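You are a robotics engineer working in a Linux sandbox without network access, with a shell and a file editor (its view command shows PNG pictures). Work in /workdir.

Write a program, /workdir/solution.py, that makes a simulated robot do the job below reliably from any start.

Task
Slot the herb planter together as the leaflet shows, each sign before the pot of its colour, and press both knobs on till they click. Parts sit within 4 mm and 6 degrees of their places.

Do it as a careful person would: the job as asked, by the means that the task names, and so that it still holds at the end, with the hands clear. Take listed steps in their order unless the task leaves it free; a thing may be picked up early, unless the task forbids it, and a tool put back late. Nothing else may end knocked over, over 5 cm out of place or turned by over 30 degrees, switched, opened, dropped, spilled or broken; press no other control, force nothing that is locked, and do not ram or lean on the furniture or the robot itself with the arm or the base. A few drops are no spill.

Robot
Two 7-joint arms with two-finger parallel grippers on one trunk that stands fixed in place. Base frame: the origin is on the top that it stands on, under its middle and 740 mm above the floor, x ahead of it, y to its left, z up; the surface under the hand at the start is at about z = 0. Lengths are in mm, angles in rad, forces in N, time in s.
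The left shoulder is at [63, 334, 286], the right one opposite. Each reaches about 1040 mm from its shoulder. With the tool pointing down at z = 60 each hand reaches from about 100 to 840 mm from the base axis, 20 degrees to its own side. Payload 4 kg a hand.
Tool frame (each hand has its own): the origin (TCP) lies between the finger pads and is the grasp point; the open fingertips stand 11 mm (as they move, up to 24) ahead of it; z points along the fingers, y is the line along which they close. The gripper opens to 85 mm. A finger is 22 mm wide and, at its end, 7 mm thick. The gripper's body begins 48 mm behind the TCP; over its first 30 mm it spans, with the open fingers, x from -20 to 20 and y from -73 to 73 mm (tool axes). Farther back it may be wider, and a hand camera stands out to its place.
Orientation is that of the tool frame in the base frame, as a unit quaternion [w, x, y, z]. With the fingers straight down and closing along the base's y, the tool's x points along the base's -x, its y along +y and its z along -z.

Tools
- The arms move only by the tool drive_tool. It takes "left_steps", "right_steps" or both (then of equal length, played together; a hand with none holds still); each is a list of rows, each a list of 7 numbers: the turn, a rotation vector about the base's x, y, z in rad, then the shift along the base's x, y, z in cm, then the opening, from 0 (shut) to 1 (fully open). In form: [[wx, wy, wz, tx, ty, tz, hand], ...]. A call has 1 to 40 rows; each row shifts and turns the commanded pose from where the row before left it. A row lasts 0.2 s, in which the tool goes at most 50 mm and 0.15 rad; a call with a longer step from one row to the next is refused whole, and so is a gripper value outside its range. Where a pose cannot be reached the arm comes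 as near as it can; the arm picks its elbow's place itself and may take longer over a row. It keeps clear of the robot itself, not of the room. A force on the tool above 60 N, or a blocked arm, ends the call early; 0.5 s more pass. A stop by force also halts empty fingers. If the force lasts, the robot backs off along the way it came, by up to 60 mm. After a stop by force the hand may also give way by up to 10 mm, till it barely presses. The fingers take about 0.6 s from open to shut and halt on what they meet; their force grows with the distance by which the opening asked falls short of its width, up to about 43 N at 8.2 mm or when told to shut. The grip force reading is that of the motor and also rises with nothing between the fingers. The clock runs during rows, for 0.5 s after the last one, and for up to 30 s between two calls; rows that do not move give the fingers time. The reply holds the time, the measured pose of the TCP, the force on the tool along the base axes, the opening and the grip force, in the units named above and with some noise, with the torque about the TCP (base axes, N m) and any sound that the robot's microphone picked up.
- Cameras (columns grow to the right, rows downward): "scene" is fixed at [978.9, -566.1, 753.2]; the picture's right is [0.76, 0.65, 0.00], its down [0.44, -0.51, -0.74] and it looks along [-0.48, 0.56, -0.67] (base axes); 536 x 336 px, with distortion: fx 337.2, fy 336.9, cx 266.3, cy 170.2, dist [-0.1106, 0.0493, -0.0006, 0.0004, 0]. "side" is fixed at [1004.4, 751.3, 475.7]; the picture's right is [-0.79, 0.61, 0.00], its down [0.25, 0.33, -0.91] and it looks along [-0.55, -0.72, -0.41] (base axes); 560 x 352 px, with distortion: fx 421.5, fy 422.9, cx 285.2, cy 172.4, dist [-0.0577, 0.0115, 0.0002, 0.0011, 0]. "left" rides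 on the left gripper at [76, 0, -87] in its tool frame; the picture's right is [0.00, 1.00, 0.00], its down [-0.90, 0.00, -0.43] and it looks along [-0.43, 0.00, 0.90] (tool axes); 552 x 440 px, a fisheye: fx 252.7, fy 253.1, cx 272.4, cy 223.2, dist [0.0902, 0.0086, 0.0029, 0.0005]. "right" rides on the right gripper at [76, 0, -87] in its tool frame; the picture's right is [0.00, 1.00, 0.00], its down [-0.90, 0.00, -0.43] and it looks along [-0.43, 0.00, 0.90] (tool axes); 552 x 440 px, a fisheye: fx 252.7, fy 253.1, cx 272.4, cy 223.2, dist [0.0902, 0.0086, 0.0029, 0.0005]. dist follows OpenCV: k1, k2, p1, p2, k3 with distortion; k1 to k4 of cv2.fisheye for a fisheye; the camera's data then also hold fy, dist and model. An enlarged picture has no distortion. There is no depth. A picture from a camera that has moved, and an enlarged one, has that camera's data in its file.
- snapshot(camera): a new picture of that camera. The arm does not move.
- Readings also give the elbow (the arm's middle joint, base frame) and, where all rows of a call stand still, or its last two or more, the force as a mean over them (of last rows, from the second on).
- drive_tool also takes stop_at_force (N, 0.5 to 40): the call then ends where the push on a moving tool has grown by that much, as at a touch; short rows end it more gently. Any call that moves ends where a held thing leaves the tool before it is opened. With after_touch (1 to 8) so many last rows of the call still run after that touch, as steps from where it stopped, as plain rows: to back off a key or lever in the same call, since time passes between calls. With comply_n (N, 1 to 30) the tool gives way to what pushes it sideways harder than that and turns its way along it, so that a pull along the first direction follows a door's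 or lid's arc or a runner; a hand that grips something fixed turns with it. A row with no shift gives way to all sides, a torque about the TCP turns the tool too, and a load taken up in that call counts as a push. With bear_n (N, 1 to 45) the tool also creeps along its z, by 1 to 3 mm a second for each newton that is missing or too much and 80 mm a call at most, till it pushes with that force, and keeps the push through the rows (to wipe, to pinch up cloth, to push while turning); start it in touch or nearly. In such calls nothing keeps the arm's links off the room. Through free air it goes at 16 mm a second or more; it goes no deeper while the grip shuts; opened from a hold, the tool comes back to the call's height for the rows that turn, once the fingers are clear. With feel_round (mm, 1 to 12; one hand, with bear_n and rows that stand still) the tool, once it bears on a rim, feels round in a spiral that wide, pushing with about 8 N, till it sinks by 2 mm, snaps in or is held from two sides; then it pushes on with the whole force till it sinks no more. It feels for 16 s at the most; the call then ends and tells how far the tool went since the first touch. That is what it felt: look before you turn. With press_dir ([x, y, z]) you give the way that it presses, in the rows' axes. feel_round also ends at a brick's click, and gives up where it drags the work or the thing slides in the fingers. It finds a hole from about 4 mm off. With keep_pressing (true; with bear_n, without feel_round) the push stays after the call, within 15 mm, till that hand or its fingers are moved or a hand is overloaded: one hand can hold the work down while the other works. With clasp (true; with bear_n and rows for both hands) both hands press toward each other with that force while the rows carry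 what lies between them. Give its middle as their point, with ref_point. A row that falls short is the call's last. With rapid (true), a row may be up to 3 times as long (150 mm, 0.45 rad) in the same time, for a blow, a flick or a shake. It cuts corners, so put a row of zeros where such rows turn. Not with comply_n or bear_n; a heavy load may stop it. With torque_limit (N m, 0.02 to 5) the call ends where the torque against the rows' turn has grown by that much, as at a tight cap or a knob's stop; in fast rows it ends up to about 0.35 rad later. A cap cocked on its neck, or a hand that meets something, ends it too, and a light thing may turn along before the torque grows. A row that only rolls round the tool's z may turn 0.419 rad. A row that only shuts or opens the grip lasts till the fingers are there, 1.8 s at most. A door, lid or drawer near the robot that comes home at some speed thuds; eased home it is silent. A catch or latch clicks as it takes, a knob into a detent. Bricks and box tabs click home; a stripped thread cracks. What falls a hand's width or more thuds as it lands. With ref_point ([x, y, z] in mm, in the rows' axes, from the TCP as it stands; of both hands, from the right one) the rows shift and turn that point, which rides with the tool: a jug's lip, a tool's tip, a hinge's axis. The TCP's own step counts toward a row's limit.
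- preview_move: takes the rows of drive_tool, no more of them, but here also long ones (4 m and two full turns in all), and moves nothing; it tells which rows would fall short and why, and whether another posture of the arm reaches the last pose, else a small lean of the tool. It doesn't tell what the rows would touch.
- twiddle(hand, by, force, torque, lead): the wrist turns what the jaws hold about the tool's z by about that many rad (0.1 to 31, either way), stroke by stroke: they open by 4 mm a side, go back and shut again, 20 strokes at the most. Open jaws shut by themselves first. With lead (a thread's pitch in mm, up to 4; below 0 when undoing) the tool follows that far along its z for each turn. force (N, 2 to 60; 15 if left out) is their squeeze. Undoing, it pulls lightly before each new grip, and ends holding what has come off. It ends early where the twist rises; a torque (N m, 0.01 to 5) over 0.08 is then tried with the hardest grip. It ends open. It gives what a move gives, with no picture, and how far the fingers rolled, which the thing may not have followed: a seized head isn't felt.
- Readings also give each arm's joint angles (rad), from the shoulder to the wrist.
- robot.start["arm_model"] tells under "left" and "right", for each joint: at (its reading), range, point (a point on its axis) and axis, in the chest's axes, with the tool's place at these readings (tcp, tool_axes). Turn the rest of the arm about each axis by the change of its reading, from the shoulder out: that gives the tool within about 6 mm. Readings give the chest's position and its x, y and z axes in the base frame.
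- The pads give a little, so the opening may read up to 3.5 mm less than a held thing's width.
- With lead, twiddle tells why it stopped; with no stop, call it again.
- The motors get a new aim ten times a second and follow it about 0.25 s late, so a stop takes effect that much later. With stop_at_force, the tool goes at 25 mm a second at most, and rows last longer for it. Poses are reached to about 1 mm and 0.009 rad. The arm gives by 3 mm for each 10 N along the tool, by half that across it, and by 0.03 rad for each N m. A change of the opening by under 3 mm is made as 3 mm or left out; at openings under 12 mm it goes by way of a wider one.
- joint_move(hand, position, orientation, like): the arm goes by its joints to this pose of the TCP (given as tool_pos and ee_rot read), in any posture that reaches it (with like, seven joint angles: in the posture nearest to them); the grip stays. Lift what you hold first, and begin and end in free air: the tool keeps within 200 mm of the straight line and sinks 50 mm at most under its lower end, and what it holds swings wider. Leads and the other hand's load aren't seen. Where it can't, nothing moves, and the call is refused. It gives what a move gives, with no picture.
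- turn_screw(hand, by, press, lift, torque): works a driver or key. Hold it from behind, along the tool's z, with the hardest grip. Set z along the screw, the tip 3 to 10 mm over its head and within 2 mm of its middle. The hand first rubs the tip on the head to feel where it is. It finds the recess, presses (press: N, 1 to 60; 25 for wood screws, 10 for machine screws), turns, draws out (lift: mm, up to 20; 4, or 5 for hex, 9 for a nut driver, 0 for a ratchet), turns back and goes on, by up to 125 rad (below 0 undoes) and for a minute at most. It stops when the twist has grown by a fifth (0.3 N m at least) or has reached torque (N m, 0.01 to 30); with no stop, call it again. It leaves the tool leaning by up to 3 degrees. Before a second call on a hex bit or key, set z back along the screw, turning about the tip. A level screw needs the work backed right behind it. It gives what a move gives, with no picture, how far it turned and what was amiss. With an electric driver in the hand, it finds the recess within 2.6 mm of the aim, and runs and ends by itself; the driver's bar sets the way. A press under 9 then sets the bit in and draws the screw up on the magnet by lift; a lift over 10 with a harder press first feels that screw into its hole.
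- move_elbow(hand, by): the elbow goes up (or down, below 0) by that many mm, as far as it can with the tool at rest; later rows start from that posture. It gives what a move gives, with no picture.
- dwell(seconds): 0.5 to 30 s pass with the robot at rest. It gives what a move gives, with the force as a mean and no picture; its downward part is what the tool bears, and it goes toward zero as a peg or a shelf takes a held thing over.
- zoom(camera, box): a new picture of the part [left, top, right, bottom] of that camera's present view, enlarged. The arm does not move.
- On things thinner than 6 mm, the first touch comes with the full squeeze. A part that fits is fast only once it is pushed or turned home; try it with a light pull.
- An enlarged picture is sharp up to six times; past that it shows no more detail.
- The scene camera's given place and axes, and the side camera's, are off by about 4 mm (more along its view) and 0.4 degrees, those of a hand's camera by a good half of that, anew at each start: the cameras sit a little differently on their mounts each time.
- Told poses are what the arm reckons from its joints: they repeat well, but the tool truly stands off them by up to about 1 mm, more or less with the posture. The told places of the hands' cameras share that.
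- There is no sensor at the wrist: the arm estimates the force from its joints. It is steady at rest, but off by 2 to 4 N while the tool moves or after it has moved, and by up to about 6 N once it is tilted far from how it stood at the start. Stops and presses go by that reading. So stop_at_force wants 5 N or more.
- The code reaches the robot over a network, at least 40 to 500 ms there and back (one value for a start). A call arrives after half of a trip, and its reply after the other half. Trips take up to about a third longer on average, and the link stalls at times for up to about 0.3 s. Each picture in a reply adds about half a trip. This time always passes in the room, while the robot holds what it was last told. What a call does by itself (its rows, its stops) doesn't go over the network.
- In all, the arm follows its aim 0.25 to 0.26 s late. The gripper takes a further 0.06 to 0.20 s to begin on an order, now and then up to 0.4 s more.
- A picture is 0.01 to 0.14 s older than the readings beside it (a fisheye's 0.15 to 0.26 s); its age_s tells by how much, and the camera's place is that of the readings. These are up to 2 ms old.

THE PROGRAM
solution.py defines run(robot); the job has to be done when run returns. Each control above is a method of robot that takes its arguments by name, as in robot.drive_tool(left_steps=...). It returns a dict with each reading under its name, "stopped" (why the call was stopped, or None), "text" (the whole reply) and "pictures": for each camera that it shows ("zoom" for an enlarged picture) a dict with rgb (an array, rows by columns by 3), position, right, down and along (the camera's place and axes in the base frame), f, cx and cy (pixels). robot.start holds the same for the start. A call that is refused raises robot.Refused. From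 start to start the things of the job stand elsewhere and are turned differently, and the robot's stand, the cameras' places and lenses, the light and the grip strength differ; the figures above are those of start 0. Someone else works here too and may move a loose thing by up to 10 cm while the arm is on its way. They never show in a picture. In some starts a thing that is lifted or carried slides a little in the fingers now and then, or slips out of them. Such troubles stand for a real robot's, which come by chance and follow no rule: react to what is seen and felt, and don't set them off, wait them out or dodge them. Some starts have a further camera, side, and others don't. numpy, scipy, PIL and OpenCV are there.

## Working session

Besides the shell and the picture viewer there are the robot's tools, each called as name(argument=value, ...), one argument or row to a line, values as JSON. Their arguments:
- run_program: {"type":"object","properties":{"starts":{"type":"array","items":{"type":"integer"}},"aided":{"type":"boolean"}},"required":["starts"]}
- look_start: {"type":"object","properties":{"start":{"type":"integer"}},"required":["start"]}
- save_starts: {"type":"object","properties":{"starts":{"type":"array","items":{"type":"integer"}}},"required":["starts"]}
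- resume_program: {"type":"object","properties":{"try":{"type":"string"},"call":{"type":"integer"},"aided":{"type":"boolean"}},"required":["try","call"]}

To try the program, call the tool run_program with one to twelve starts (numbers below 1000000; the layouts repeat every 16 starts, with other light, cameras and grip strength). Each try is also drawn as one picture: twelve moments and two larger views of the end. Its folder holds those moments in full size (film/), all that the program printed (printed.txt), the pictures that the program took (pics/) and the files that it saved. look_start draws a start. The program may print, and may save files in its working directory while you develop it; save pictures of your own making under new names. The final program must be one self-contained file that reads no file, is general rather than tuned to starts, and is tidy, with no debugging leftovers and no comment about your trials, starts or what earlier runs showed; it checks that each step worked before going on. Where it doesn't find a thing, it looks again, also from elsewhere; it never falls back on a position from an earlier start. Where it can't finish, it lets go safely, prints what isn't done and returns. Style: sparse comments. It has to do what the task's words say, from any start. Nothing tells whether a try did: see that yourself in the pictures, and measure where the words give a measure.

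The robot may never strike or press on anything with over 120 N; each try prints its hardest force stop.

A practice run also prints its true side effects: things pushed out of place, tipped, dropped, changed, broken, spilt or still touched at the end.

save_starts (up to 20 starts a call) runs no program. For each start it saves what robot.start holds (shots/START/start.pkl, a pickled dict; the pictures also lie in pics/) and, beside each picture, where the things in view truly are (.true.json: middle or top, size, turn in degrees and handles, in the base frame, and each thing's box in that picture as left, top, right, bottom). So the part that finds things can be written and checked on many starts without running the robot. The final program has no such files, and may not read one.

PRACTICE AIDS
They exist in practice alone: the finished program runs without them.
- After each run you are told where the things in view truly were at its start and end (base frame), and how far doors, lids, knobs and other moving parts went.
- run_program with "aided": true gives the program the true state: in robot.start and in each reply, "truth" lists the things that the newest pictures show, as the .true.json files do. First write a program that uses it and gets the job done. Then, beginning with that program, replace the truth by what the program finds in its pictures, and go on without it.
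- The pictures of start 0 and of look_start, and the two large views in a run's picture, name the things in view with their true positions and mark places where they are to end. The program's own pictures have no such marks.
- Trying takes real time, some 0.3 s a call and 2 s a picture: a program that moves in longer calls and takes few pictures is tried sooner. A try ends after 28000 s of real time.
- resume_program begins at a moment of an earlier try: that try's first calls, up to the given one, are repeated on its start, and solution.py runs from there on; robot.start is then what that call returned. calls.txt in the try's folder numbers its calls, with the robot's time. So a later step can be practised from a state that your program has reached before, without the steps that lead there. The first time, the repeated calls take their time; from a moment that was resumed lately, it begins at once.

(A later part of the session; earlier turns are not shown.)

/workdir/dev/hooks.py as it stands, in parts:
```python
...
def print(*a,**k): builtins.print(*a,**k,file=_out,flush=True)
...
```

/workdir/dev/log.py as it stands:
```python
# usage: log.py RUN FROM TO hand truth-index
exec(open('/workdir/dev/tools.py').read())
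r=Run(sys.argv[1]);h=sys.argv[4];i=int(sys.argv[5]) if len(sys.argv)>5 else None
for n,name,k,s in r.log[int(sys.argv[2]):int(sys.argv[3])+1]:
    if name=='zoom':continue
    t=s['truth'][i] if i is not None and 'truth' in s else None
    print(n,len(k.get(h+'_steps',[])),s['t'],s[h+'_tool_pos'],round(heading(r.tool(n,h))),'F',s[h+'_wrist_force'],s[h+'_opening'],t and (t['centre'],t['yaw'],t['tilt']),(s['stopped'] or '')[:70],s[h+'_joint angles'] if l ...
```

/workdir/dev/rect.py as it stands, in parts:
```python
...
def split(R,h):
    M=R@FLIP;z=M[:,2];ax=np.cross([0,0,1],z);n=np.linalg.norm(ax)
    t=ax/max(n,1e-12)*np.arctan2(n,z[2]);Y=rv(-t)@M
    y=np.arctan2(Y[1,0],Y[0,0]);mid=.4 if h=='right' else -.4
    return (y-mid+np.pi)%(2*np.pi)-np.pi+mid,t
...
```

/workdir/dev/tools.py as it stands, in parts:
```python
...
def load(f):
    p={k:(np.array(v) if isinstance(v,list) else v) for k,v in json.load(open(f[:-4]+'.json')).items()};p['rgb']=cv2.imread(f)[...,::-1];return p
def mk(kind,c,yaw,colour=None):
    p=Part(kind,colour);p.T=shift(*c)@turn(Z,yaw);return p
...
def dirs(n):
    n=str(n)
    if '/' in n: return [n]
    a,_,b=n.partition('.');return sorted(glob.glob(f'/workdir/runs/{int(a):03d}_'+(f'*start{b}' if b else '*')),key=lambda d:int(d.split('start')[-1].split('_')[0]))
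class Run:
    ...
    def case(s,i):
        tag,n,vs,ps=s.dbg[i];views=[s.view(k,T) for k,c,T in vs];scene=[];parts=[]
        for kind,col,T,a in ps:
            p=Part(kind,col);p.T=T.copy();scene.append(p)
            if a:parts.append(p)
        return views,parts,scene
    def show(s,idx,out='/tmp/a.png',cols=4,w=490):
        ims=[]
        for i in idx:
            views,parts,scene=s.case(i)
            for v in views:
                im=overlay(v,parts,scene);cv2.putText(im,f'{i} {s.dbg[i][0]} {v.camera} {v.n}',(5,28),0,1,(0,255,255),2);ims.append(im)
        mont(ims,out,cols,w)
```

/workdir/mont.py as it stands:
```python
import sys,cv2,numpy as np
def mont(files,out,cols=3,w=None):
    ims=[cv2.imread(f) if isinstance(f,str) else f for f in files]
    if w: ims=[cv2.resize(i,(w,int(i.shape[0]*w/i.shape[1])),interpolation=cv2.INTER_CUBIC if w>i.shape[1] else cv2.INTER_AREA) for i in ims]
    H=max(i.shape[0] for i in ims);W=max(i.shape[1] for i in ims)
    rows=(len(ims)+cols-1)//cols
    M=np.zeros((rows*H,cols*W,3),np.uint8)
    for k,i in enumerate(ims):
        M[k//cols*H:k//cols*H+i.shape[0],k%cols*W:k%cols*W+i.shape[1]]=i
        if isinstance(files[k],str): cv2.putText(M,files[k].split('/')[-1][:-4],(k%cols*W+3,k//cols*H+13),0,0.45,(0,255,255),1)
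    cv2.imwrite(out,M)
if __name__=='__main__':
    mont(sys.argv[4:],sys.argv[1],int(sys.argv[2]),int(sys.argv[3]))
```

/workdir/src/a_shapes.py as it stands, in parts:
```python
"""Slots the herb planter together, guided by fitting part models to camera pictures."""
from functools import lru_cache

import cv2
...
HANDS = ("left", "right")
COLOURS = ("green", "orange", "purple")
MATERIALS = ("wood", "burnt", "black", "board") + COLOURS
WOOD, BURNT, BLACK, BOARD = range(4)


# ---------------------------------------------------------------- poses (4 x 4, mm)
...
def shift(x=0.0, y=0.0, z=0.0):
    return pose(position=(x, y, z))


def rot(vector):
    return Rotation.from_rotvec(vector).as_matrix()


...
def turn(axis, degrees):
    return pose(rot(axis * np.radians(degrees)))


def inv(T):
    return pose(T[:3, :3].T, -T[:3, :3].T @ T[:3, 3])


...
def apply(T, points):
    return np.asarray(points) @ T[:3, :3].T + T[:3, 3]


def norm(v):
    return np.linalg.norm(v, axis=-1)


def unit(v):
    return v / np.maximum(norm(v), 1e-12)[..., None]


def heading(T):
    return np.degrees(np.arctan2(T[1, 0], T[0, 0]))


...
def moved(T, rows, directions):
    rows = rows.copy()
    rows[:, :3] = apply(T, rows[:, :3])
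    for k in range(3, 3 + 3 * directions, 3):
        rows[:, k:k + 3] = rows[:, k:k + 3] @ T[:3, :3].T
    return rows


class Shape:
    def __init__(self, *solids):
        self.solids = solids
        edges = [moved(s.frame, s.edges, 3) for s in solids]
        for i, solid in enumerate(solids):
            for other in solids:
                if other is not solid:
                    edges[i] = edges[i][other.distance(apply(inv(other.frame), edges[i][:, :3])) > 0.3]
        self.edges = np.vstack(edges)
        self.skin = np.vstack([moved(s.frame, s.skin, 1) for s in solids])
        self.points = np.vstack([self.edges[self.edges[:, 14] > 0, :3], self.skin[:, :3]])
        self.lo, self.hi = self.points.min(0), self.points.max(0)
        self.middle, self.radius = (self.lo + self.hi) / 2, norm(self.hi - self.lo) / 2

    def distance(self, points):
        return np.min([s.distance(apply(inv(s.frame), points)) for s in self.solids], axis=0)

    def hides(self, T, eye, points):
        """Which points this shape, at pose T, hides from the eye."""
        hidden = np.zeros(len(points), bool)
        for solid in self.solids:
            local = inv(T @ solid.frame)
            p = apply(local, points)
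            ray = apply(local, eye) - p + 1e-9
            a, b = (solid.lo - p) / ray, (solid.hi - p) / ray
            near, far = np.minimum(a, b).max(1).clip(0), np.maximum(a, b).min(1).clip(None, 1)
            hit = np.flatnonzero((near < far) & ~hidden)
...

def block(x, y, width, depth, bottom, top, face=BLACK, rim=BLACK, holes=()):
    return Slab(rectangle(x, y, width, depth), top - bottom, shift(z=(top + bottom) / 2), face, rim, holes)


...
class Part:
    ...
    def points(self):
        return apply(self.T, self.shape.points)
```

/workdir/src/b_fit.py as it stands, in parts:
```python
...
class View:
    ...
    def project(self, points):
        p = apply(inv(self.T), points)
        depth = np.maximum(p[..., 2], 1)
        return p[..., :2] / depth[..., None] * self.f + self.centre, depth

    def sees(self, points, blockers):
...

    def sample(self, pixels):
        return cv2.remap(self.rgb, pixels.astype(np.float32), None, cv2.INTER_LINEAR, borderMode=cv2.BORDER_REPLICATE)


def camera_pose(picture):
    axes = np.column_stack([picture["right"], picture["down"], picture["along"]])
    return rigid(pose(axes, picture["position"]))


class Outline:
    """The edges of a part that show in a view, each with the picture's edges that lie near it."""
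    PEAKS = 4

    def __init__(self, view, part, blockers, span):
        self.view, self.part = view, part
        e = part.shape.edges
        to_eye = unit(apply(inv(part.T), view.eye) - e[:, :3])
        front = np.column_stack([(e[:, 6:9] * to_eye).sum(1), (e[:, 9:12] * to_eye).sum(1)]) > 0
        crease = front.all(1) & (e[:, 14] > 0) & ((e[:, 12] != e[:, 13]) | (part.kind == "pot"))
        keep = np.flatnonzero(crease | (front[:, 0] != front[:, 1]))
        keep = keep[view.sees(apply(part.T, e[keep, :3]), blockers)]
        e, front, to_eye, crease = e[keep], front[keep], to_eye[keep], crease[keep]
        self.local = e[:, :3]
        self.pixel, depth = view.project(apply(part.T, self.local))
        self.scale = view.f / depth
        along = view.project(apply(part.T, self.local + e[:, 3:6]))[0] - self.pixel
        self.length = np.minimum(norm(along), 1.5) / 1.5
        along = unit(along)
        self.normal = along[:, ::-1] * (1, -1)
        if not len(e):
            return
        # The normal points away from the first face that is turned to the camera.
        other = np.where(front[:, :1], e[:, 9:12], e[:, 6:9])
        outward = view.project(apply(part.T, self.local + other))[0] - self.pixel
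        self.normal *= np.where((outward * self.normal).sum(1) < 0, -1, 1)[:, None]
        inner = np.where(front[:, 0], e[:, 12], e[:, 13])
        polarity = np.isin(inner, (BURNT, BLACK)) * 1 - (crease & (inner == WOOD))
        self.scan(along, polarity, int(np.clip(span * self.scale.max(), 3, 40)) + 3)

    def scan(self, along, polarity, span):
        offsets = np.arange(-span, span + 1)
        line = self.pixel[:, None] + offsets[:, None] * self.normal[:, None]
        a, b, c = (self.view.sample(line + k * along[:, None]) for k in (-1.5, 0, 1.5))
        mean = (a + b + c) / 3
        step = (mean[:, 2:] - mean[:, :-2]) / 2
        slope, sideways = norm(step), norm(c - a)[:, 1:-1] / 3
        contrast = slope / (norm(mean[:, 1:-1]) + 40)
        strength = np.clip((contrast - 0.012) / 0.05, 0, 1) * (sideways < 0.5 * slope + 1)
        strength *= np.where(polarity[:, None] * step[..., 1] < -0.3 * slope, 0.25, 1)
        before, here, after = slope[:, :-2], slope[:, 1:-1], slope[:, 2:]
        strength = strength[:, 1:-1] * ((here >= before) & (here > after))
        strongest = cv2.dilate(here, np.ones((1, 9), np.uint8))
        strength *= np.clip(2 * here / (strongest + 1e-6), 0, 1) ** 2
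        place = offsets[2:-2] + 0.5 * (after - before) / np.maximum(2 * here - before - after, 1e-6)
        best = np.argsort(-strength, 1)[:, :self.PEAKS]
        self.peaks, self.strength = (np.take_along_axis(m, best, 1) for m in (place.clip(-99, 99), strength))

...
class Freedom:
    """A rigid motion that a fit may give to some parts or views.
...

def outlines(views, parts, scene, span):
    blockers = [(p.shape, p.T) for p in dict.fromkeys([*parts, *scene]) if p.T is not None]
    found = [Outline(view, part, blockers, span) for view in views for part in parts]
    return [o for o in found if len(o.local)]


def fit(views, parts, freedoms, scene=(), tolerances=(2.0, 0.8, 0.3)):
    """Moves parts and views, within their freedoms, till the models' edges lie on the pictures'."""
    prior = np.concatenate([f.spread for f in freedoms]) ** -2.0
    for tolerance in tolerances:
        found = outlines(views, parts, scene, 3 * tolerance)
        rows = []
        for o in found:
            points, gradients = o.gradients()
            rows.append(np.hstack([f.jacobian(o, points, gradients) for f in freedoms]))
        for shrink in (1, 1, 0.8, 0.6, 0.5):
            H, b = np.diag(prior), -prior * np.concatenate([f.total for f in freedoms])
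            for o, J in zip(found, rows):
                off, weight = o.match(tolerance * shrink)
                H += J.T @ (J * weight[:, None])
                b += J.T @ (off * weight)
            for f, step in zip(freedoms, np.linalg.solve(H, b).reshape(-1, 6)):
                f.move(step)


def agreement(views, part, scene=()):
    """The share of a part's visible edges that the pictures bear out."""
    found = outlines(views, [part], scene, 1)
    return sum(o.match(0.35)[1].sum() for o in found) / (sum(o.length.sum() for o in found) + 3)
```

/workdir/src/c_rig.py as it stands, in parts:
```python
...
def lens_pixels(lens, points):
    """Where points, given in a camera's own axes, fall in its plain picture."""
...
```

View /tmp/a.png

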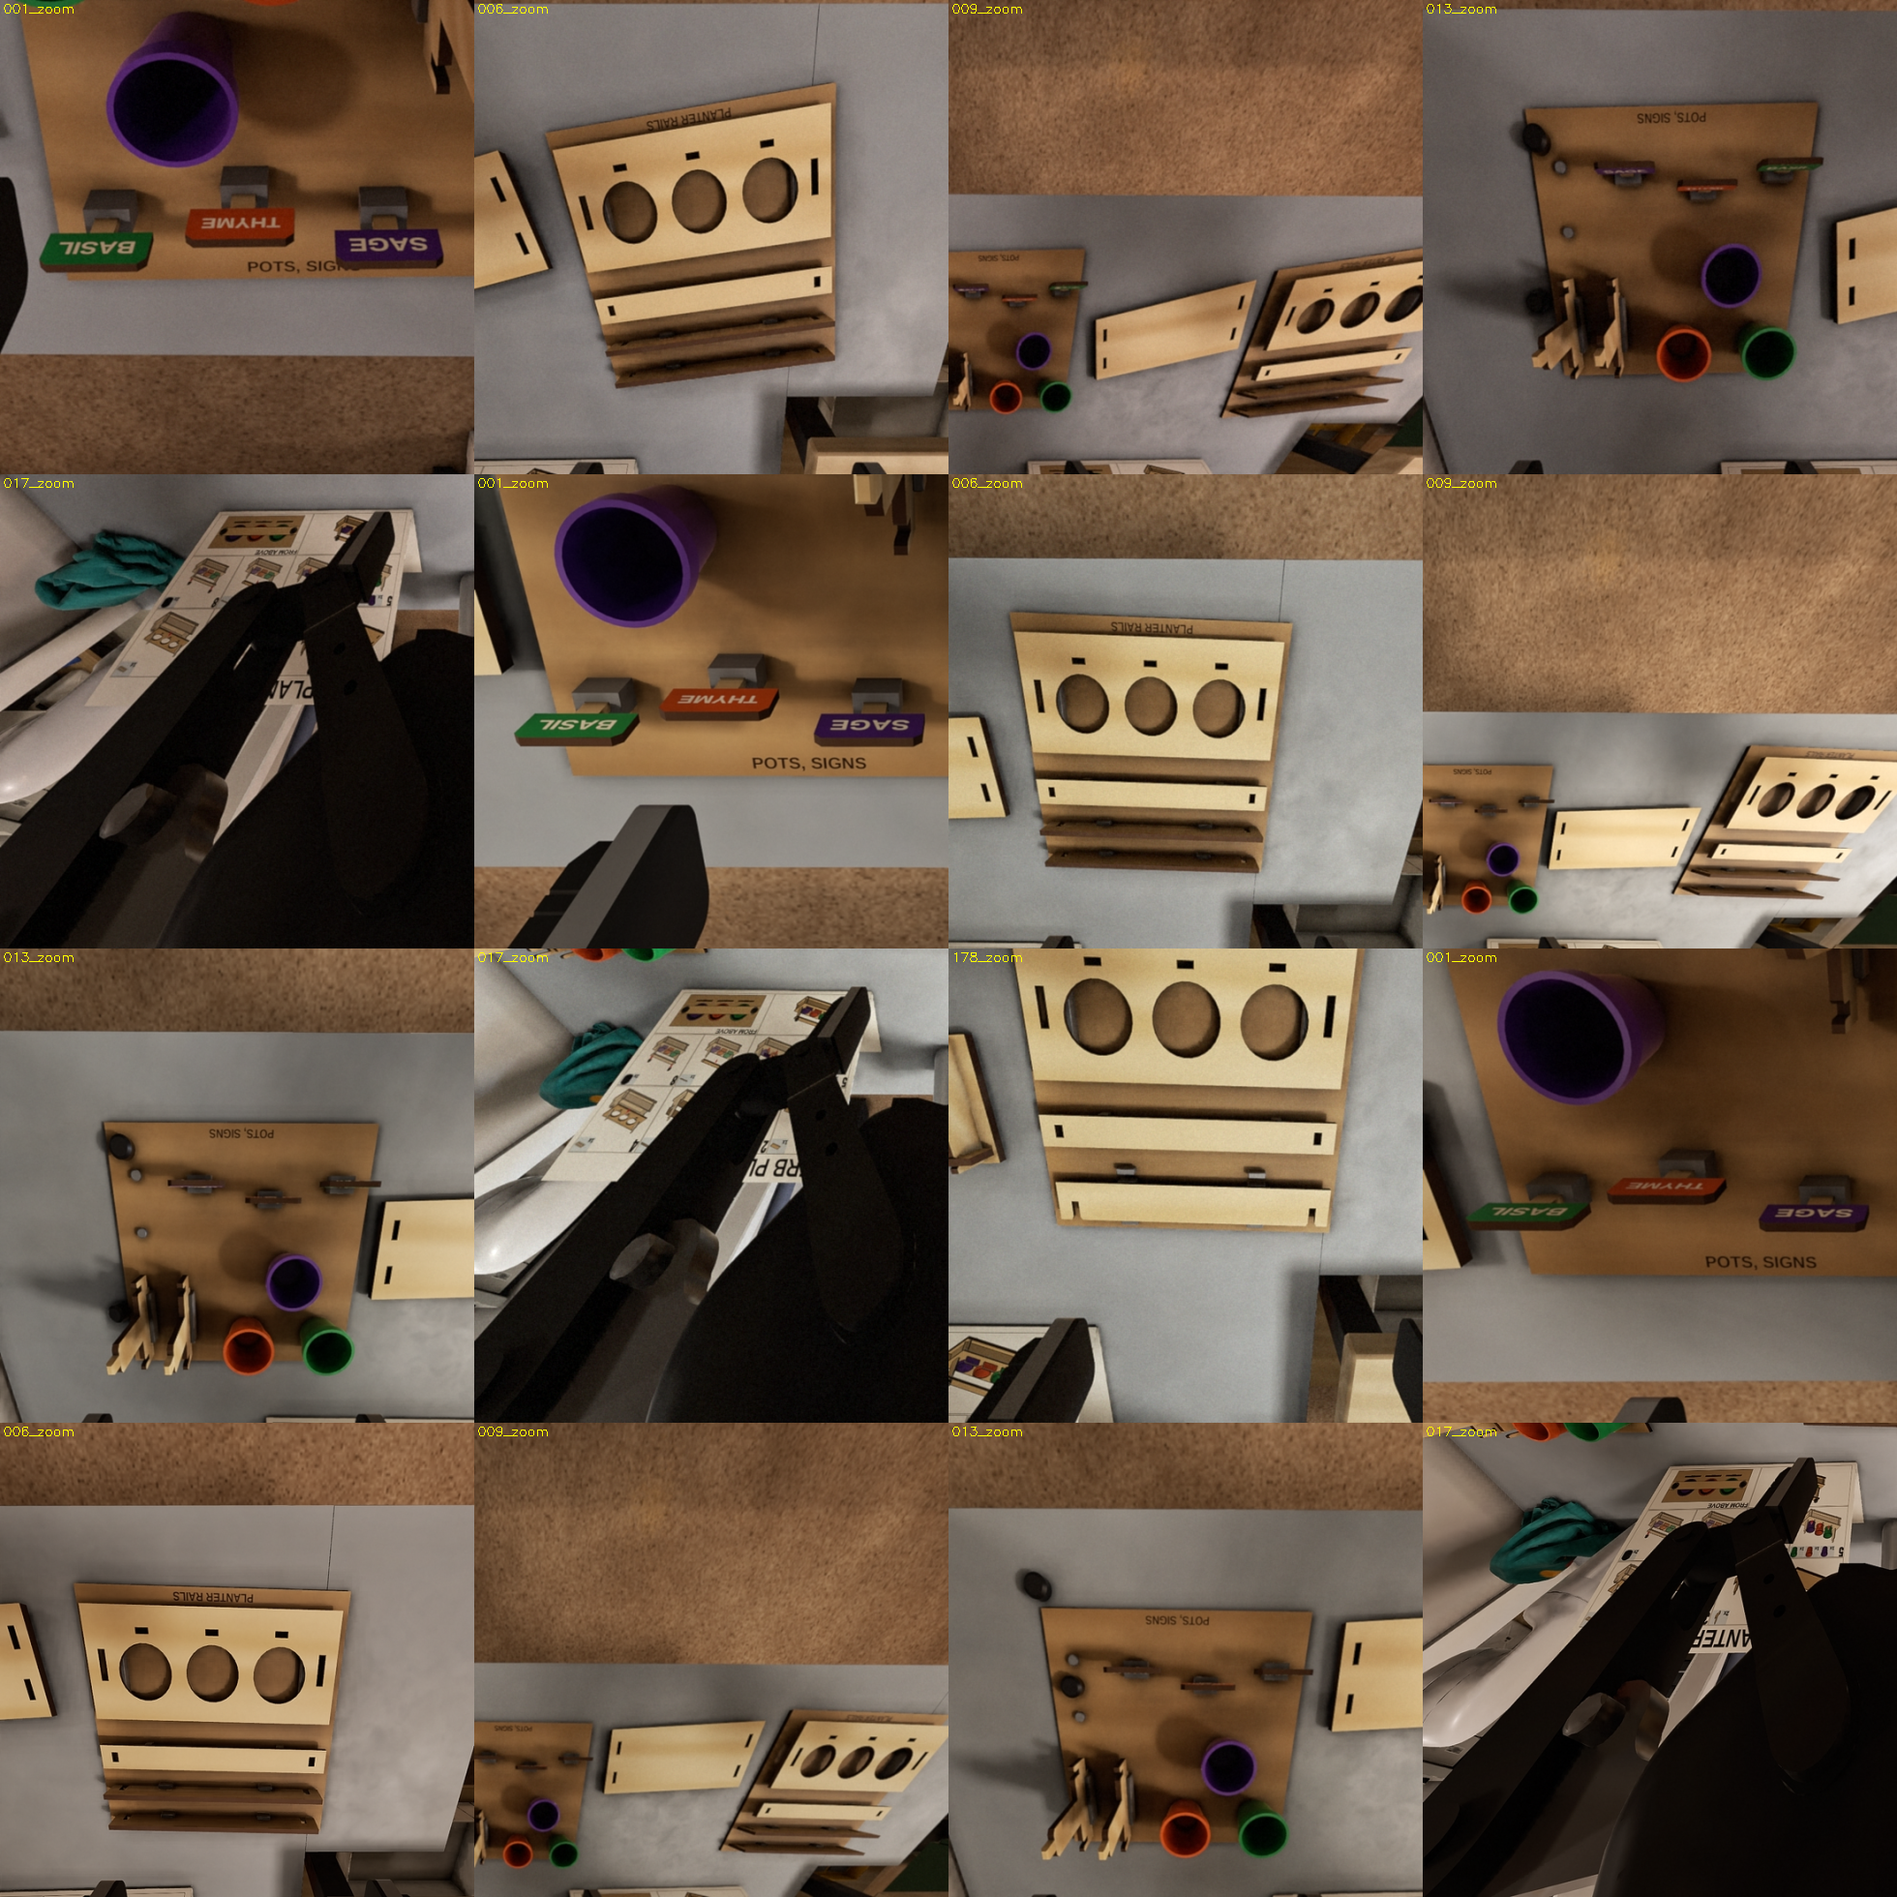

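```bash
cd /workdir; for s in 8 9 10; do tail -n 11 runs/011_start$s/out.txt | grep -v pick | cut -c1-130; done; python3 dev/log.py 11.10 294 306 left 8; python3 - <<'E'
exec(open('/workdir/dev/tools.py').read())
r=Run('11.10');n=len(r.dbg);r.show([n-3,n-2])
E
```

```text
== orange sign 397.6 324
   grip 4.7 [ 3.9 -0.8 -0.1]
   MOVED floor [1.77 0.75 2.76] 0
   ag [0.62 0.67 0.31 0.1 ]
   dH [ 5.89  0.04 -0.93] [-0.44 -6.22  2.52] dE [-0.06  0.29 -0.03] [0.   0.   0.29]
   MOVED floor [1.87 0.66 2.78] 0
   MOVED orange sign [ 1.01 -1.61  3.55] 6
   ag [0.63 0.75 0.07 0.12]
   dH [4.7  0.78 6.13] [ 0.87 -3.33 -1.05] dE [-0.07  0.33 -0.06] [0.   0.   0.01]
TROUBLE the left hand did not get where it was sent
   grip 4.8 [ 2.1 -0.9 -1.7]
   ag [0.57 0.71 0.15 0.53]
   dH [ 3.04  0.11 -3.14] [-0.15 -2.15  0.02] dE [-0.8  -0.09 -0.46] [ 0.    0.   -0.02]
   MOVED orange sign [-0.76 -2.27  3.26] 2
   ag [0.67 0.83 0.64 0.61]
   dH [-0.96 -0.2   3.21] [-0.24 -0.1   1.16] dE [0.53 0.26 0.26] [ 0.    0.   -0.01]
   aligned 1 0.3847926976926853
   in False 29.7 [1.7 0.5 0.4]
   true seat [15.26  0.21 20.  ] [ 0.  0. -1.] 46
TROUBLE stuck
   grip 4.8 [ 3.3 -0.2  1. ]
   MOVED green sign [-0.44  1.56  2.53] 1
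   ag [0.53 0.74 0.31 0.11]
   dH [-2.67 -1.11 -2.69] [-0.52  5.75  0.23] dE [-0.2  -0.45 -0.55] [0.   0.   0.18]
   ag [0.63 0.75 0.55 0.5 ]
   dH [0.06 0.35 2.  ] [ 0.15 -3.6  -0.08] dE [0.08 0.22 0.17] [ 0.  0. -0.]
   aligned 0 0.10018394464510366
   in False 28.8 [-0.9 -0.5 -0.9]
   true seat [-15.17  -1.12  20.  ] [0. 0. 0.] 46
TROUBLE stuck
294 14 449.6 [547.2, -33.4, 241.9] 91 F [-0.2, -2.1, 0.9] 4.8 ([547.0, -32.0, 211.0], 91.0, 1)  
295 9 452.2 [547.0, -32.5, 148.3] 91 F [-0.5, -1.5, 0.8] 4.8 ([547.0, -31.0, 118.0], 91.0, 1)  
300 5 456.1 [547.1, -35.8, 130.3] 91 F [0.7, -0.2, -0.8] 4.8 ([547.0, -31.0, 100.0], 91.0, 6)  
305 11 460.4 [547.3, -36.1, 122.6] 91 F [-0.9, -0.5, -0.9] 4.8 ([547.0, -32.0, 92.0], 91.0, 6) stopped in row 7 (left hand): the force on the tool changed by as much 
306 2 461.8 [547.4, -36.2, 122.5] 91 F [-0.6, -0.6, -1.3] 10.8 ([548.0, -45.0, 83.0], 92.0, 46)  
```

View /tmp/a.png

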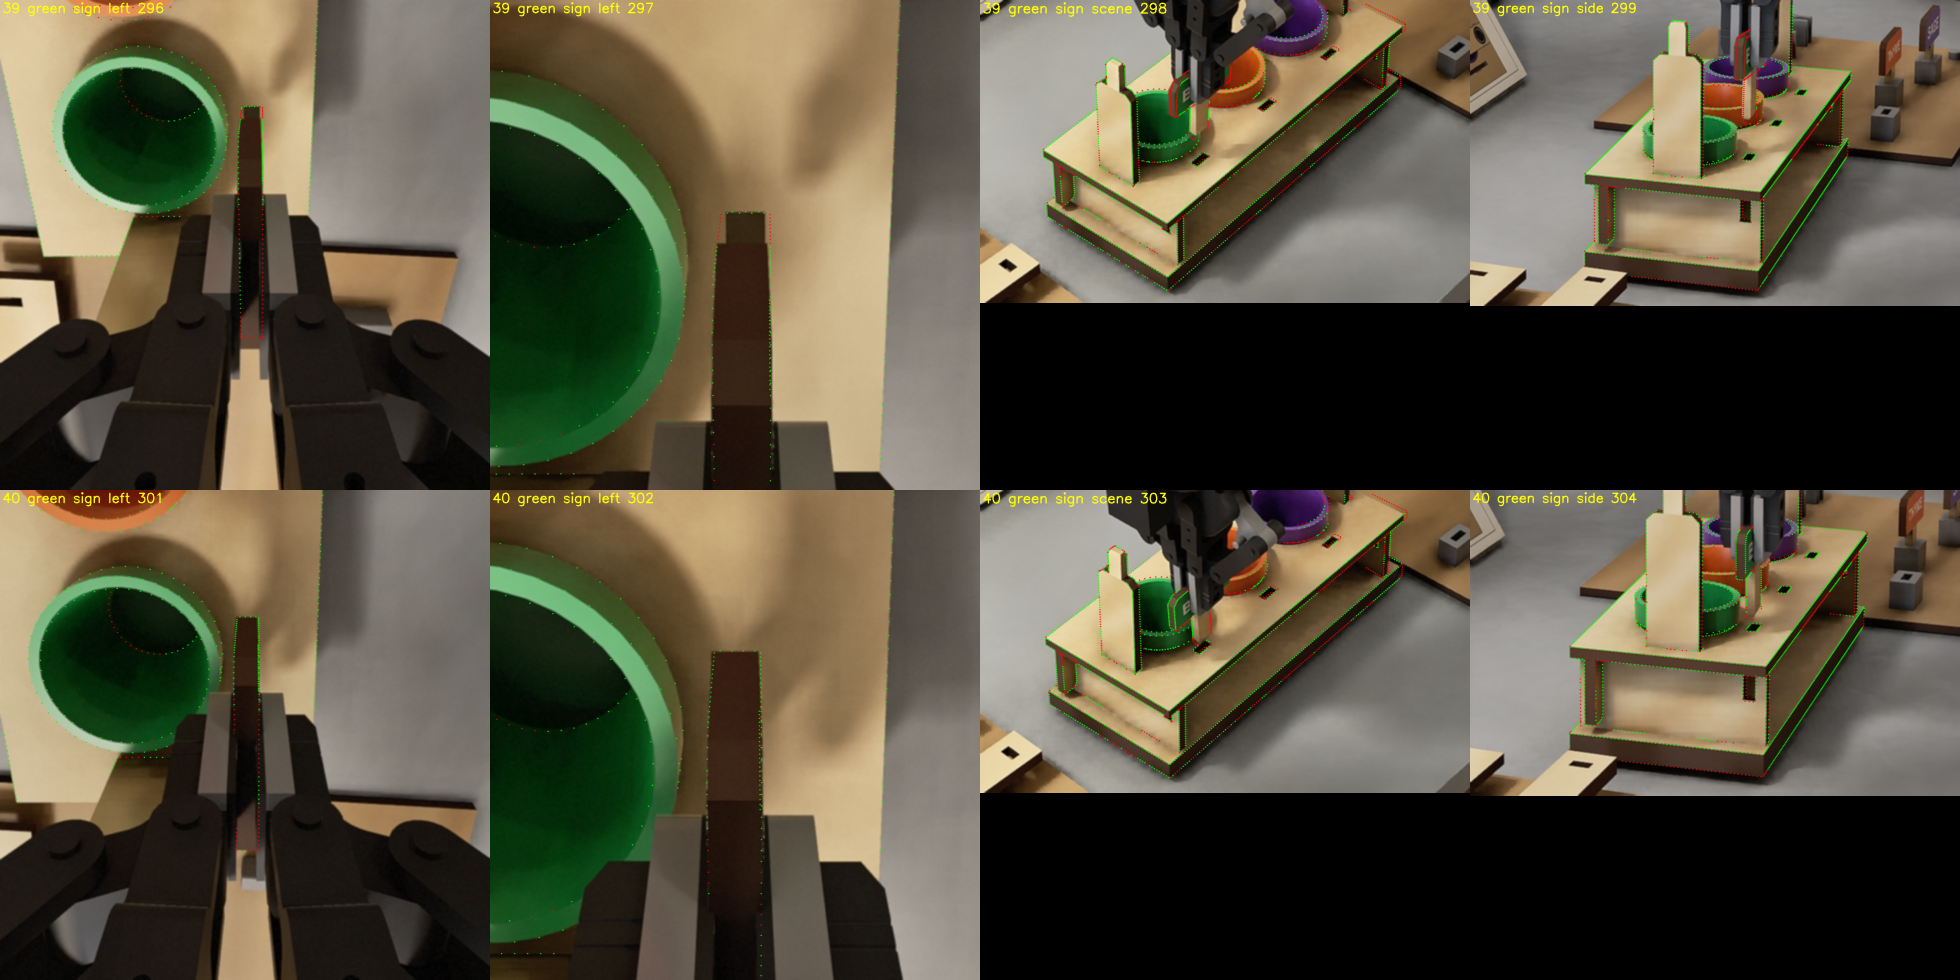

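```bash
cd /workdir; python3 - <<'E'
exec(open('/workdir/dev/tools.py').read())
import collections
D=collections.defaultdict(list)
for d in dirs(11)+dirs(10):
    r=Run(d)
    for i,c in enumerate(r.dbg):
        if not c[0].startswith('pick'):continue
        views,parts,scene=r.case(i);p=parts[0]
        for v in views:
            if agreement([v],p,scene)<.45:continue
            k=moved(p.T,p.shape.skin,1);k=k[(unit(v.eye-k[:,:3])*k[:,3:6]).sum(1)>.35]
            k=k[v.sees(k[:,:3],[(q.shape,q.T) for q in scene])]
            if not len(k):continue
            k=k[np.random.randint(len(k),size=60)]
            c=v.sample(v.project(k[:,:3])[0][None]);h=cv2.cvtColor(c,cv2.COLOR_RGB2HSV)[0]
            h[:,0]=(h[:,0]+40)%360-40
            for a,b in zip(k,h):D[(MATERIALS[int(a[6])],bool(a[5]>.7))].append(b)
for k in sorted(D):
    a=np.array(D[k]);print(k,len(a),*(np.percentile(a[:,j],[3,15,50,85,97]).round(2 if j==1 else 0) for j in range(3)))
E
```

```text
('black', False) 631 [ -9.  13.  26.  44. 127.] [0.08 0.16 0.4  0.71 0.85] [ 3.  4.  9. 19. 51.]
('black', True) 809 [ 7. 16. 29. 38. 57.] [0.05 0.11 0.24 0.46 0.59] [ 6.  9. 17. 62. 76.]
('burnt', False) 1553 [ 7. 11. 17. 24. 31.] [0.55 0.64 0.76 0.84 0.9 ] [ 5.  9. 17. 35. 46.]
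('burnt', True) 4586 [15. 19. 23. 25. 27.] [0.45 0.53 0.66 0.75 0.82] [17. 27. 43. 69. 95.]
('green', False) 2100 [ 56. 111. 126. 134. 140.] [0.32 0.66 0.82 0.93 0.98] [  4.   9.  41.  85. 133.]
('green', True) 592 [103. 118. 127. 134. 137.] [0.4  0.51 0.63 0.75 0.88] [  2.   4.  72. 107. 133.]
('orange', False) 1862 [ 2.  4. 12. 16. 22.] [0.54 0.91 0.96 0.98 1.  ] [ 16.  35.  76. 107. 151.]
('orange', True) 477 [ 2.  4. 15. 18. 19.] [0.68 0.78 0.86 0.96 0.99] [ 11.  16. 132. 171. 194.]
('purple', False) 1738 [-28. 254. 275. 297. 313.] [0.29 0.62 0.75 0.87 0.93] [ 3.  6. 27. 53. 89.]
('purple', True) 461 [239. 266. 277. 288. 302.] [0.29 0.4  0.53 0.64 0.89] [  2.   3.  77. 107. 121.]
('wood', False) 6135 [21. 29. 31. 34. 40.] [0.18 0.41 0.6  0.71 0.8 ] [ 14.  40.  77. 138. 189.]
('wood', True) 2936 [30. 33. 37. 40. 43.] [0.25 0.3  0.41 0.52 0.59] [ 97. 132. 179. 213. 231.]
numpy/linalg/_linalg.py:2828: RuntimeWarning: overflow encountered in multiply
  s = (x.conj() * x).real
```

```bash
cd /workdir; mkdir -p old; cp -r src old/src_v1; python3 - <<'E'
s=open('src/a_shapes.py').read()
s=s.replace("from functools import lru_cache\n","from copy import copy\nfrom functools import cached_property, lru_cache\nfrom itertools import islice, product\n")
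s=s.replace('''WOOD, BURNT, BLACK, BOARD = range(4)
''','''WOOD, BURNT, BLACK, BOARD = range(4)
RANDOM = np.random.default_rng(0)
''')
s=s.replace('''        self.middle, self.radius = (self.lo + self.hi) / 2, norm(self.hi - self.lo) / 2

''','''        self.middle, self.radius = (self.lo + self.hi) / 2, norm(self.hi - self.lo) / 2
        ways = np.array([d for d in product((-1, 0, 1), repeat=3) if any(d)])
        self.hull = self.points[(self.points @ ways.T).argmax(0)]
        self.sketches = {}

    def contour(self, eye):
        """The edges that show from the eye, as rows of: point, tangent, the normal of the face
        that is turned to the eye, the other face's normal and the first face's material."""
        e = self.edges
        first, second = ((e[:, k:k + 3] * (eye - e[:, :3])).sum(1) > 0 for k in (6, 9))
        crease = first & second & (e[:, 14] > 0) & ((e[:, 12] != e[:, 13]) | (e[:, 12] > BOARD))
        return np.vstack([e[first & ~second, :13], e[crease | (second & ~first)][:, np.r_[0:6, 9:12, 6:9, 13]]])

''')
s=s.replace('''def block(x, y''','''def joined(parts):
    """One shape for several parts as they stand, in the frame of the first."""
    solids = []
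    for part in parts:
        for solid in map(copy, part.shape.solids):
            solid.frame = inv(parts[0].T) @ part.T @ solid.frame
            solids.append(solid)
    return Shape(*solids)


def block(x, y''')
open('src/a_shapes.py','w').write(s)

s=open('src/b_fit.py').read()
a=s.index("        e = part.shape.edges");b=s.index("    def scan(")
s=s[:a]+'''        e = part.shape.contour(apply(inv(part.T), view.eye))
        e = e[view.sees(apply(part.T, e[:, :3]), blockers)]
        self.local = e[:, :3]
        self.pixel, depth = view.project(apply(part.T, self.local))
        self.scale = view.f / depth
        along, outward = (view.project(apply(part.T, self.local + e[:, k:k + 3]))[0] - self.pixel for k in (3, 9))
        self.length = np.minimum(norm(along) / self.scale, 1)
        along = unit(along)
        self.normal = along[:, ::-1] * (1, -1)
        self.normal *= np.where((outward * self.normal).sum(1) < 0, -1, 1)[:, None]
        if len(e):
            polarity = brighter_side(e[:, 12], e[:, 6:9] @ part.T[2, :3])
            self.scan(along, polarity, int(np.clip(span * self.scale.max(), 3, 40)) + 3)

'''+s[b:]
s=s.replace('''class Outline:''','''def brighter_side(material, upward):
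    """1 where the picture should be brighter beyond a face's edge, -1 where darker, else 0."""
    return ((material == BURNT) | (material == BLACK)) * 1 - ((material == WOOD) & (upward > 0.7))


class Outline:''')
s=s.replace('''                off, weight = o.match(tolerance * shrink)
''','''                off, weight = o.match(tolerance * shrink)
                weight = weight / (1 + (0.4 * o.scale) ** 2)
''')
s=s.replace('''def outlines(views, parts, scene, span):
    blockers = [(p.shape, p.T) for p in dict.fromkeys([*parts, *scene]) if p.T is not None]
    found = [Outline(view, part, blockers, span) for view in views for part in parts]
''','''def placed(parts):
    return [(p.shape, p.T) for p in dict.fromkeys(parts) if p.T is not None]


def outlines(views, parts, scene, span):
    found = [Outline(view, part, placed([*parts, *scene]), span) for view in views for part in parts]
''')
s=s.replace('''    def sample(self, pixels):''','''    @cached_property
    def materials(self):
        """For each material, how many pixels away the nearest colour that may be it lies."""
        hue, saturation, value = cv2.split(cv2.cvtColor(self.rgb, cv2.COLOR_RGB2HSV))

        def tint(middle, width, least):
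            return (np.abs((hue - middle + 180) % 360 - 180) < width) & (saturation > least) & (value > 12)

        brown = tint(35, 14, 0.22)
        masks = (brown, value < 110, (value < 85) & (value * saturation < 22), brown,
                 tint(120, 35, 0.35), tint(6, 15, 0.72), tint(285, 40, 0.3))
        return np.array([distance_map(cv2.medianBlur(mask.astype(np.uint8), 3) > 0) for mask in masks])

    def sample(self, pixels):''')
s=s.replace('''def camera_pose(picture):''','''def distance_map(mask):
    return np.minimum(cv2.distanceTransform((~mask).astype(np.uint8), cv2.DIST_L2, 3), 255).astype(np.uint8)


def camera_pose(picture):''')
a=s.index("def agreement(")
s=s[:a]+'''def support(views, parts, scene=()):
    """How much of the parts' visible edges the pictures bear out, and how much there is of them."""
    found = outlines(views, parts, scene, 1.2)
    return sum(o.match(0.45)[1].sum() for o in found), sum(o.length.sum() for o in found)


def agreement(views, parts, scene=()):
    borne_out, visible = support(views, parts, scene)
    return borne_out / (visible + 5)


def colour_agreement(views, part, scene):
    skin, matches = moved(part.T, part.shape.skin[::3], 1), [[0]]
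    for view in views:
        facing = skin[(unit(view.eye - skin[:, :3]) * skin[:, 3:6]).sum(1) > 0.3]
        facing = facing[view.sees(facing[:, :3], placed([part, *scene]))]
        col, row = view.project(facing[:, :3])[0].round().astype(int).T
        matches.append(view.materials[facing[:, 6].astype(int), row, col] < 3)
    return np.concatenate(matches).mean()


# ---------------------------------------------------------------- searching pictures for a shape

class Chart:
    """A view's edges that no known part explains, as distance maps for sixteen directions."""
    EDGES, SPOTS = 56, 16

    def __init__(self, view, known):
        self.view = view
        level = np.log(view.rgb + 25)
        dx, dy = (cv2.Sobel(level, cv2.CV_32F, *order) for order in ((1, 0), (0, 1)))
        channel = (dx ** 2 + dy ** 2).argmax(2)[..., None]
        gx, gy = (np.take_along_axis(d, channel, 2)[..., 0] for d in (dx, dy))
        edges = cv2.Canny((gx * 500).astype(np.int16), (gy * 500).astype(np.int16), 70, 150, L2gradient=True)
        for o in outlines([view], known, (), 0):
            for pixel, normal, scale in zip(o.pixel, o.normal, o.scale):
                ends = (pixel + np.outer((-1.6, 1.6), normal[::-1] * (scale, -scale))).round().astype(int).tolist()
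                cv2.line(edges, *ends, 0, max(3, int(1.5 * scale)))
        rising = np.arctan2(gy, gx) + np.pi * (gx * dx[..., 0] + gy * dy[..., 0] < 0)
        signed = np.array([distance_map((edges > 0) & (np.cos(rising - k * np.pi / 8) > 0.92)) for k in range(16)])
        self.maps = np.vstack([signed, np.minimum(signed[:8], signed[8:]), view.materials])

    def sketch(self, shape, direction):
        """A few edge points and surface spots that show from a direction, and how much edge there is."""
        if direction not in shape.sketches:
            way = unit(np.array(direction) + 0.05)
            eye = shape.middle + 450 * way
            edges, spots = shape.contour(eye), shape.skin[shape.skin[:, 3:6] @ way > 0.1]
            edges, spots = (rows[~shape.hides(np.eye(4), eye, rows[:, :3])] for rows in (edges, spots[::3]))
            length = norm(np.cross(edges[:, 3:6], way))
            edges, spots = evenly(edges, length, self.EDGES), evenly(spots, spots[:, 3:6] @ way, self.SPOTS)
            outward = np.cross(edges[:, 3:6], way)
            edges[:, 3:6] *= np.where((outward * edges[:, 9:12]).sum(1) < 0, -1, 1)[:, None]
            rows = np.vstack([edges[:, np.r_[0:9, 12]], spots[:, np.r_[0:6, 3:7]]])
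            shape.sketches[direction] = rows.T.astype(np.float32), length.sum()
        return shape.sketches[direction]

    def score(self, shape, poses, tolerance):
        view = self.view
        seen = (inv(view.T) @ poses).astype(np.float32)
        R, t = seen[:, :3, :3], seen[:, :3, 3:]
        ways = unit(-(t.transpose(0, 2, 1) @ R)[:, 0] - shape.middle)
        cells, index = np.unique(np.round(ways * 5 + 5).astype(int) @ (121, 11, 1), return_inverse=True)
        sketches = [self.sketch(shape, (c // 121 - 5, c // 11 % 11 - 5, c % 11 - 5)) for c in cells]
        rows, length = (np.array(column)[index] for column in zip(*sketches))
        p, tangent = R @ rows[:, :3] + t, R @ rows[:, 3:6]
        depth = np.maximum(p[:, 2], 20)
        u, v = p[:, 0] / depth, p[:, 1] / depth
        outward = np.arctan2(tangent[:, 0] - u * tangent[:, 2], v * tangent[:, 2] - tangent[:, 1])
        polarity = brighter_side(rows[:, 9], (poses[:, 2:3, :3].astype(np.float32) @ rows[:, 6:9])[:, 0])
        sector = np.round(outward * (8 / np.pi)).astype(int) + 8 * (polarity < 0)
        layer = np.where(polarity == 0, 16 + sector % 8, sector % 16)
        layer[:, self.EDGES:] = 24 + rows[:, 9, self.EDGES:]
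        col, row = ((w * view.f + c + 0.5).astype(int) for w, c in zip((u, v), view.centre))
        inside = (col >= 0) & (col < view.size[0]) & (row >= 0) & (row < view.size[1])
        off = self.maps[layer, row * inside, col * inside] / (tolerance * view.f / depth + 1)
        match = np.where(inside, np.maximum(1 - off, 0), 0.3)
        return length * match[:, :self.EDGES].mean(1) ** 2 * (0.2 + match[:, self.EDGES:].mean(1) ** 2)


def evenly(rows, weights, count):
    return rows[np.searchsorted(np.cumsum(weights), (np.arange(count) + 0.5) / count * weights.sum())]


def scatter(shape, poses, turns, shifts, frame=np.eye(4)):
    """Turns poses about the shape's middle and shifts them, both along the frame's axes."""
    result = poses.copy()
    result[:, :3, :3] = rot(turns @ frame[:3, :3].T) @ poses[:, :3, :3]
    result[:, :3, 3] += (poses - result)[:, :3, :3] @ shape.middle + shifts @ frame[:3, :3].T
    return result


def around(shape, T, count, turns, shifts, frame=np.eye(4)):
    spread = RANDOM.uniform(-1, 1, (2, count, 3))
    return scatter(shape, np.tile(T, (count, 1, 1)), spread[0] * np.radians(turns), spread[1] * shifts, frame)


def best_distinct(shape, poses, scores, count, apart):
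    order = np.argsort(-scores)[:40 * count]
    R, size = poses[order, :3, :3], (shape.hi - shape.lo) / 2
    spread = (R * size) @ R.transpose(0, 2, 1)
    marks = np.hstack([R @ shape.middle + poses[order, :3, 3], R[:, :, 2] * size[2], spread.reshape(-1, 9) / 2])
    free, kept = np.ones(len(order), bool), []
    while free.any() and len(kept) < count:
        kept.append(free.argmax())
        free &= norm(marks - marks[kept[-1]]) > apart
    return poses[order[kept]]


def search(views, shape, poses, known=(), turns=1, shifts=1, frame=np.eye(4), tolerance=12, count=5):
    """Climbs from the likeliest of the given poses, moving only along the axes marked in turns and shifts."""
    charts = [Chart(view, known) for view in views]

    def rate(trials):
        batches = np.array_split(trials, len(trials) // 3000 + 1)
        return np.concatenate([sum(chart.score(shape, batch, tolerance) for chart in charts) for batch in batches])

    size = (shape.hi - shape.lo) / 2
    levers = np.sqrt(size @ size - size ** 2)
    scores, crowd = rate(poses), np.clip(len(poses) // 200, 12, 120)
    for keep, brood in ((crowd, 16), (crowd // 3 + count, 24), (3 * count, 40)):
        poses = best_distinct(shape, poses, scores, keep, tolerance * 0.7)
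        for step in tolerance * np.array([0.35, 0.25, 0.2, 0.12]):
            trials = np.repeat(poses, brood, 0)
            noise = RANDOM.normal(0, step, (2, len(trials), 3)) * (RANDOM.random((2, len(trials), 3)) < 0.7)
            noise[:, ::brood] = 0
            spin = (trials[:, :3, :3] @ (noise[0] / levers)[..., None])[..., 0] @ frame[:3, :3]
            trials = scatter(shape, trials, 1.5 * spin * turns, noise[1] * shifts, frame)
            rated = rate(trials).reshape(-1, brood)
            poses, scores = trials[np.arange(len(poses)) * brood + rated.argmax(1)], rated.max(1)
        tolerance *= 0.55
    return best_distinct(shape, poses, scores, count, tolerance)


'''
open('src/b_fit.py','w').write(s)
E
cat > /tmp/t1.py <<'E'
exec(open('/workdir/dev/tools.py').read())
def kit(name):
    if name=='floor': return [mk('floor',(0,0,0),0)]
    if name=='pot': return [mk('pot board',(0,0,0),0),mk('panel',(62.5,66,6),0),mk('panel',(110.5,66,6),0)]+[mk('pot',(*c,6),0,k) for c,k in zip([(-97.5,90),(-9.5,90),(-53.5,14)],COLOURS)]+[mk('sign',(*c,6),0,k) for c,k in zip([(-101.5,-76),(-29.5,-62),(42.5,-76)],COLOURS)]
    return [mk('rail board',(0,0,0),0),mk('deck',(0,-59.5,20),0),mk('rail',(0,76,6),0),mk('rail',(0,114,6),0),mk('bar',(0,33,20),0)]
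S={k:joined(kit(k)) for k in('floor','pot','rail')}
for d in dirs(11):
    r=Run(d);views=[v for i,c in enumerate(r.dbg) if c[0]=='survey' for v in r.case(i)[0] if v.camera in HANDS];tr=r.log[0][3]['truth']
    for k,i,j in(('rail',5,1),('pot',1,1),('floor',0,0)):
        t=time.time();vs={'rail':views[:1],'pot':views[3:],'floor':views[1:3]}[k]
        seeds=around(S[k],shift(500,{'rail':-300,'pot':300,'floor':0}[k]),30000,(0,0,180),(220,220,0))
        P=search(vs,S[k],seeds,turns=Z,shifts=(1,1,0),tolerance=20,count=3);ag=[]
        for T in P:
            ps=kit(k)
            for p in ps:p.T=T@p.T
            fit(vs[:1],ps,[Freedom(ps,(.3,.3,2),4,T)],tolerances=(3,1.5,.6));ag.append(agreement(vs[:1],ps))
            if len(ag)==1:e=ps[j].middle-tr[i]['centre'],(heading(ps[j].T)-tr[i]['yaw'])
        print(d[-7:],k,'%.1fs'%(time.time()-t),e[0],round(e[1]),np.array(ag))
E
python3 /tmp/t1.py
```

```text
_start7 rail 1.6s [3.82 1.65 2.15] 0 [0.71 0.14 0.11]
_start7 pot 3.3s [-0.16 -0.16 -0.51] 0 [0.72 0.21 0.17]
_start7 floor 0.8s [-1.53  0.92  3.81] -180 [0.7  0.46 0.49]
_start8 rail 0.7s [ 2.03 -2.6   0.74] 0 [0.56 0.56 0.16]
_start8 pot 1.0s [ 0.69 -0.51 -3.41] 0 [0.71 0.16 0.1 ]
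_start8 floor 0.7s [ 0.08 -0.6   0.86] 0 [0.7  0.08 0.1 ]
_start9 rail 0.8s [0.22 2.92 0.35] 0 [0.64 0.2  0.38]
_start9 pot 1.0s [-0.99  1.    0.53] 1 [0.73 0.21 0.14]
_start9 floor 0.7s [-1.16  1.36  3.69] 0 [0.7  0.47 0.4 ]
start10 rail 0.8s [ 0.24 -2.43 -1.07] 0 [0.63 0.13 0.38]
start10 pot 0.9s [-1.23 -1.44 -0.01] 0 [0.69 0.69 0.11]
start10 floor 0.7s [-1.14 -0.36  4.69] 0 [0.71 0.17 0.06]
start11 rail 0.8s [ 0.14 -0.34 -3.27] 0 [0.65 0.35 0.1 ]
start11 pot 1.0s [0.88 0.31 4.86] 0 [0.71 0.14 0.09]
start11 floor 0.7s [-0.59  1.37  6.31] -180 [0.83 0.21 0.25]
start12 rail 0.7s [6.58 2.62 0.63] 0 [0.66 0.37 0.21]
start12 pot 0.9s [ 1.23 -1.65 -1.45] 0 [0.72 0.73 0.73]
start12 floor 0.7s [1.83 0.22 4.26] 0 [0.67 0.06 0.07]
start13 rail 0.7s [ 1.33  0.09 -3.54] 1 [0.67 0.67 0.3 ]
start13 pot 0.9s [-3.63  3.51 -1.33] 0 [0.68 0.15 0.11]
start13 floor 0.7s [-4.09  5.26  1.99] -180 [0.81 0.05 0.06]
start14 rail 0.8s [-4.79 -1.68  2.18] 1 [0.62 0.23 0.34]
start14 pot 0.9s [ 2.03 -0.61  0.89] 0 [0.68 0.09 0.1 ]
start14 floor 0.7s [274.18 -21.77   3.16] -20 [0.06 0.64 0.06]
```

```bash
cd /workdir; wc -l src/*.py; python3 - <<'E'
exec(open('/workdir/dev/tools.py').read())
ims=[]
for n in('11.9','11.12','11.13'):
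    r=Run(n);t=[l[3]['truth'][15] for l in r.log if 'truth' in l[3] and len(l[3]['truth'])>15 and 'leaflet' in l[3]['truth'][15]['name']][0];print(t)
    T=shift(*t['centre'][:2])@turn(Z,t['yaw'])
    s=int(n[3:]);st=pickle.load(open(f'shots/{s}/start.pkl','rb'))
    for cam in('scene','side'):
        L=st['pictures'][cam];im=cv2.resize(L['rgb'][...,::-1],None,fx=2,fy=2,interpolation=cv2.INTER_CUBIC)
        for pts,col in(([(-210,-96,0),(210,-96,0),(210,40,265),(-210,40,265)],(0,0,255)),([(-210,-96,0),(210,-96,0),(210,96,0),(-210,96,0)],(0,255,0))):
            px=lens_pixels(L,apply(inv(camera_pose(L))@T,pts))*2;cv2.polylines(im,[px.astype(np.int32)],True,col,1)
        for y in(560,620): px=lens_pixels(L,apply(inv(camera_pose(L)),[(x,y,0) for x in range(100,760,50)]))*2;cv2.polylines(im,[px.astype(np.int32)],False,(255,255,0),1)
        ims.append(im)
mont(ims,'/tmp/a.png',2,900)
E
```

```text
  329 src/a_shapes.py
  310 src/b_fit.py
  127 src/c_rig.py
  766 total
{'name': 'planter leaflet', 'centre': [249.0, -50.0, 133.0], 'size': [420.0, 193.0, 265.0], 'yaw': 75.0, 'tilt': 0, 'foot_top_z': [0.0, 265.0]}
{'name': 'planter leaflet', 'centre': [174.0, -46.0, 133.0], 'size': [420.0, 193.0, 265.0], 'yaw': 91.0, 'tilt': 0, 'foot_top_z': [0.0, 265.0]}
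{'name': 'planter leaflet', 'centre': [183.0, -24.0, 133.0], 'size': [420.0, 193.0, 265.0], 'yaw': 91.0, 'tilt': 0, 'foot_top_z': [0.0, 265.0]}
```

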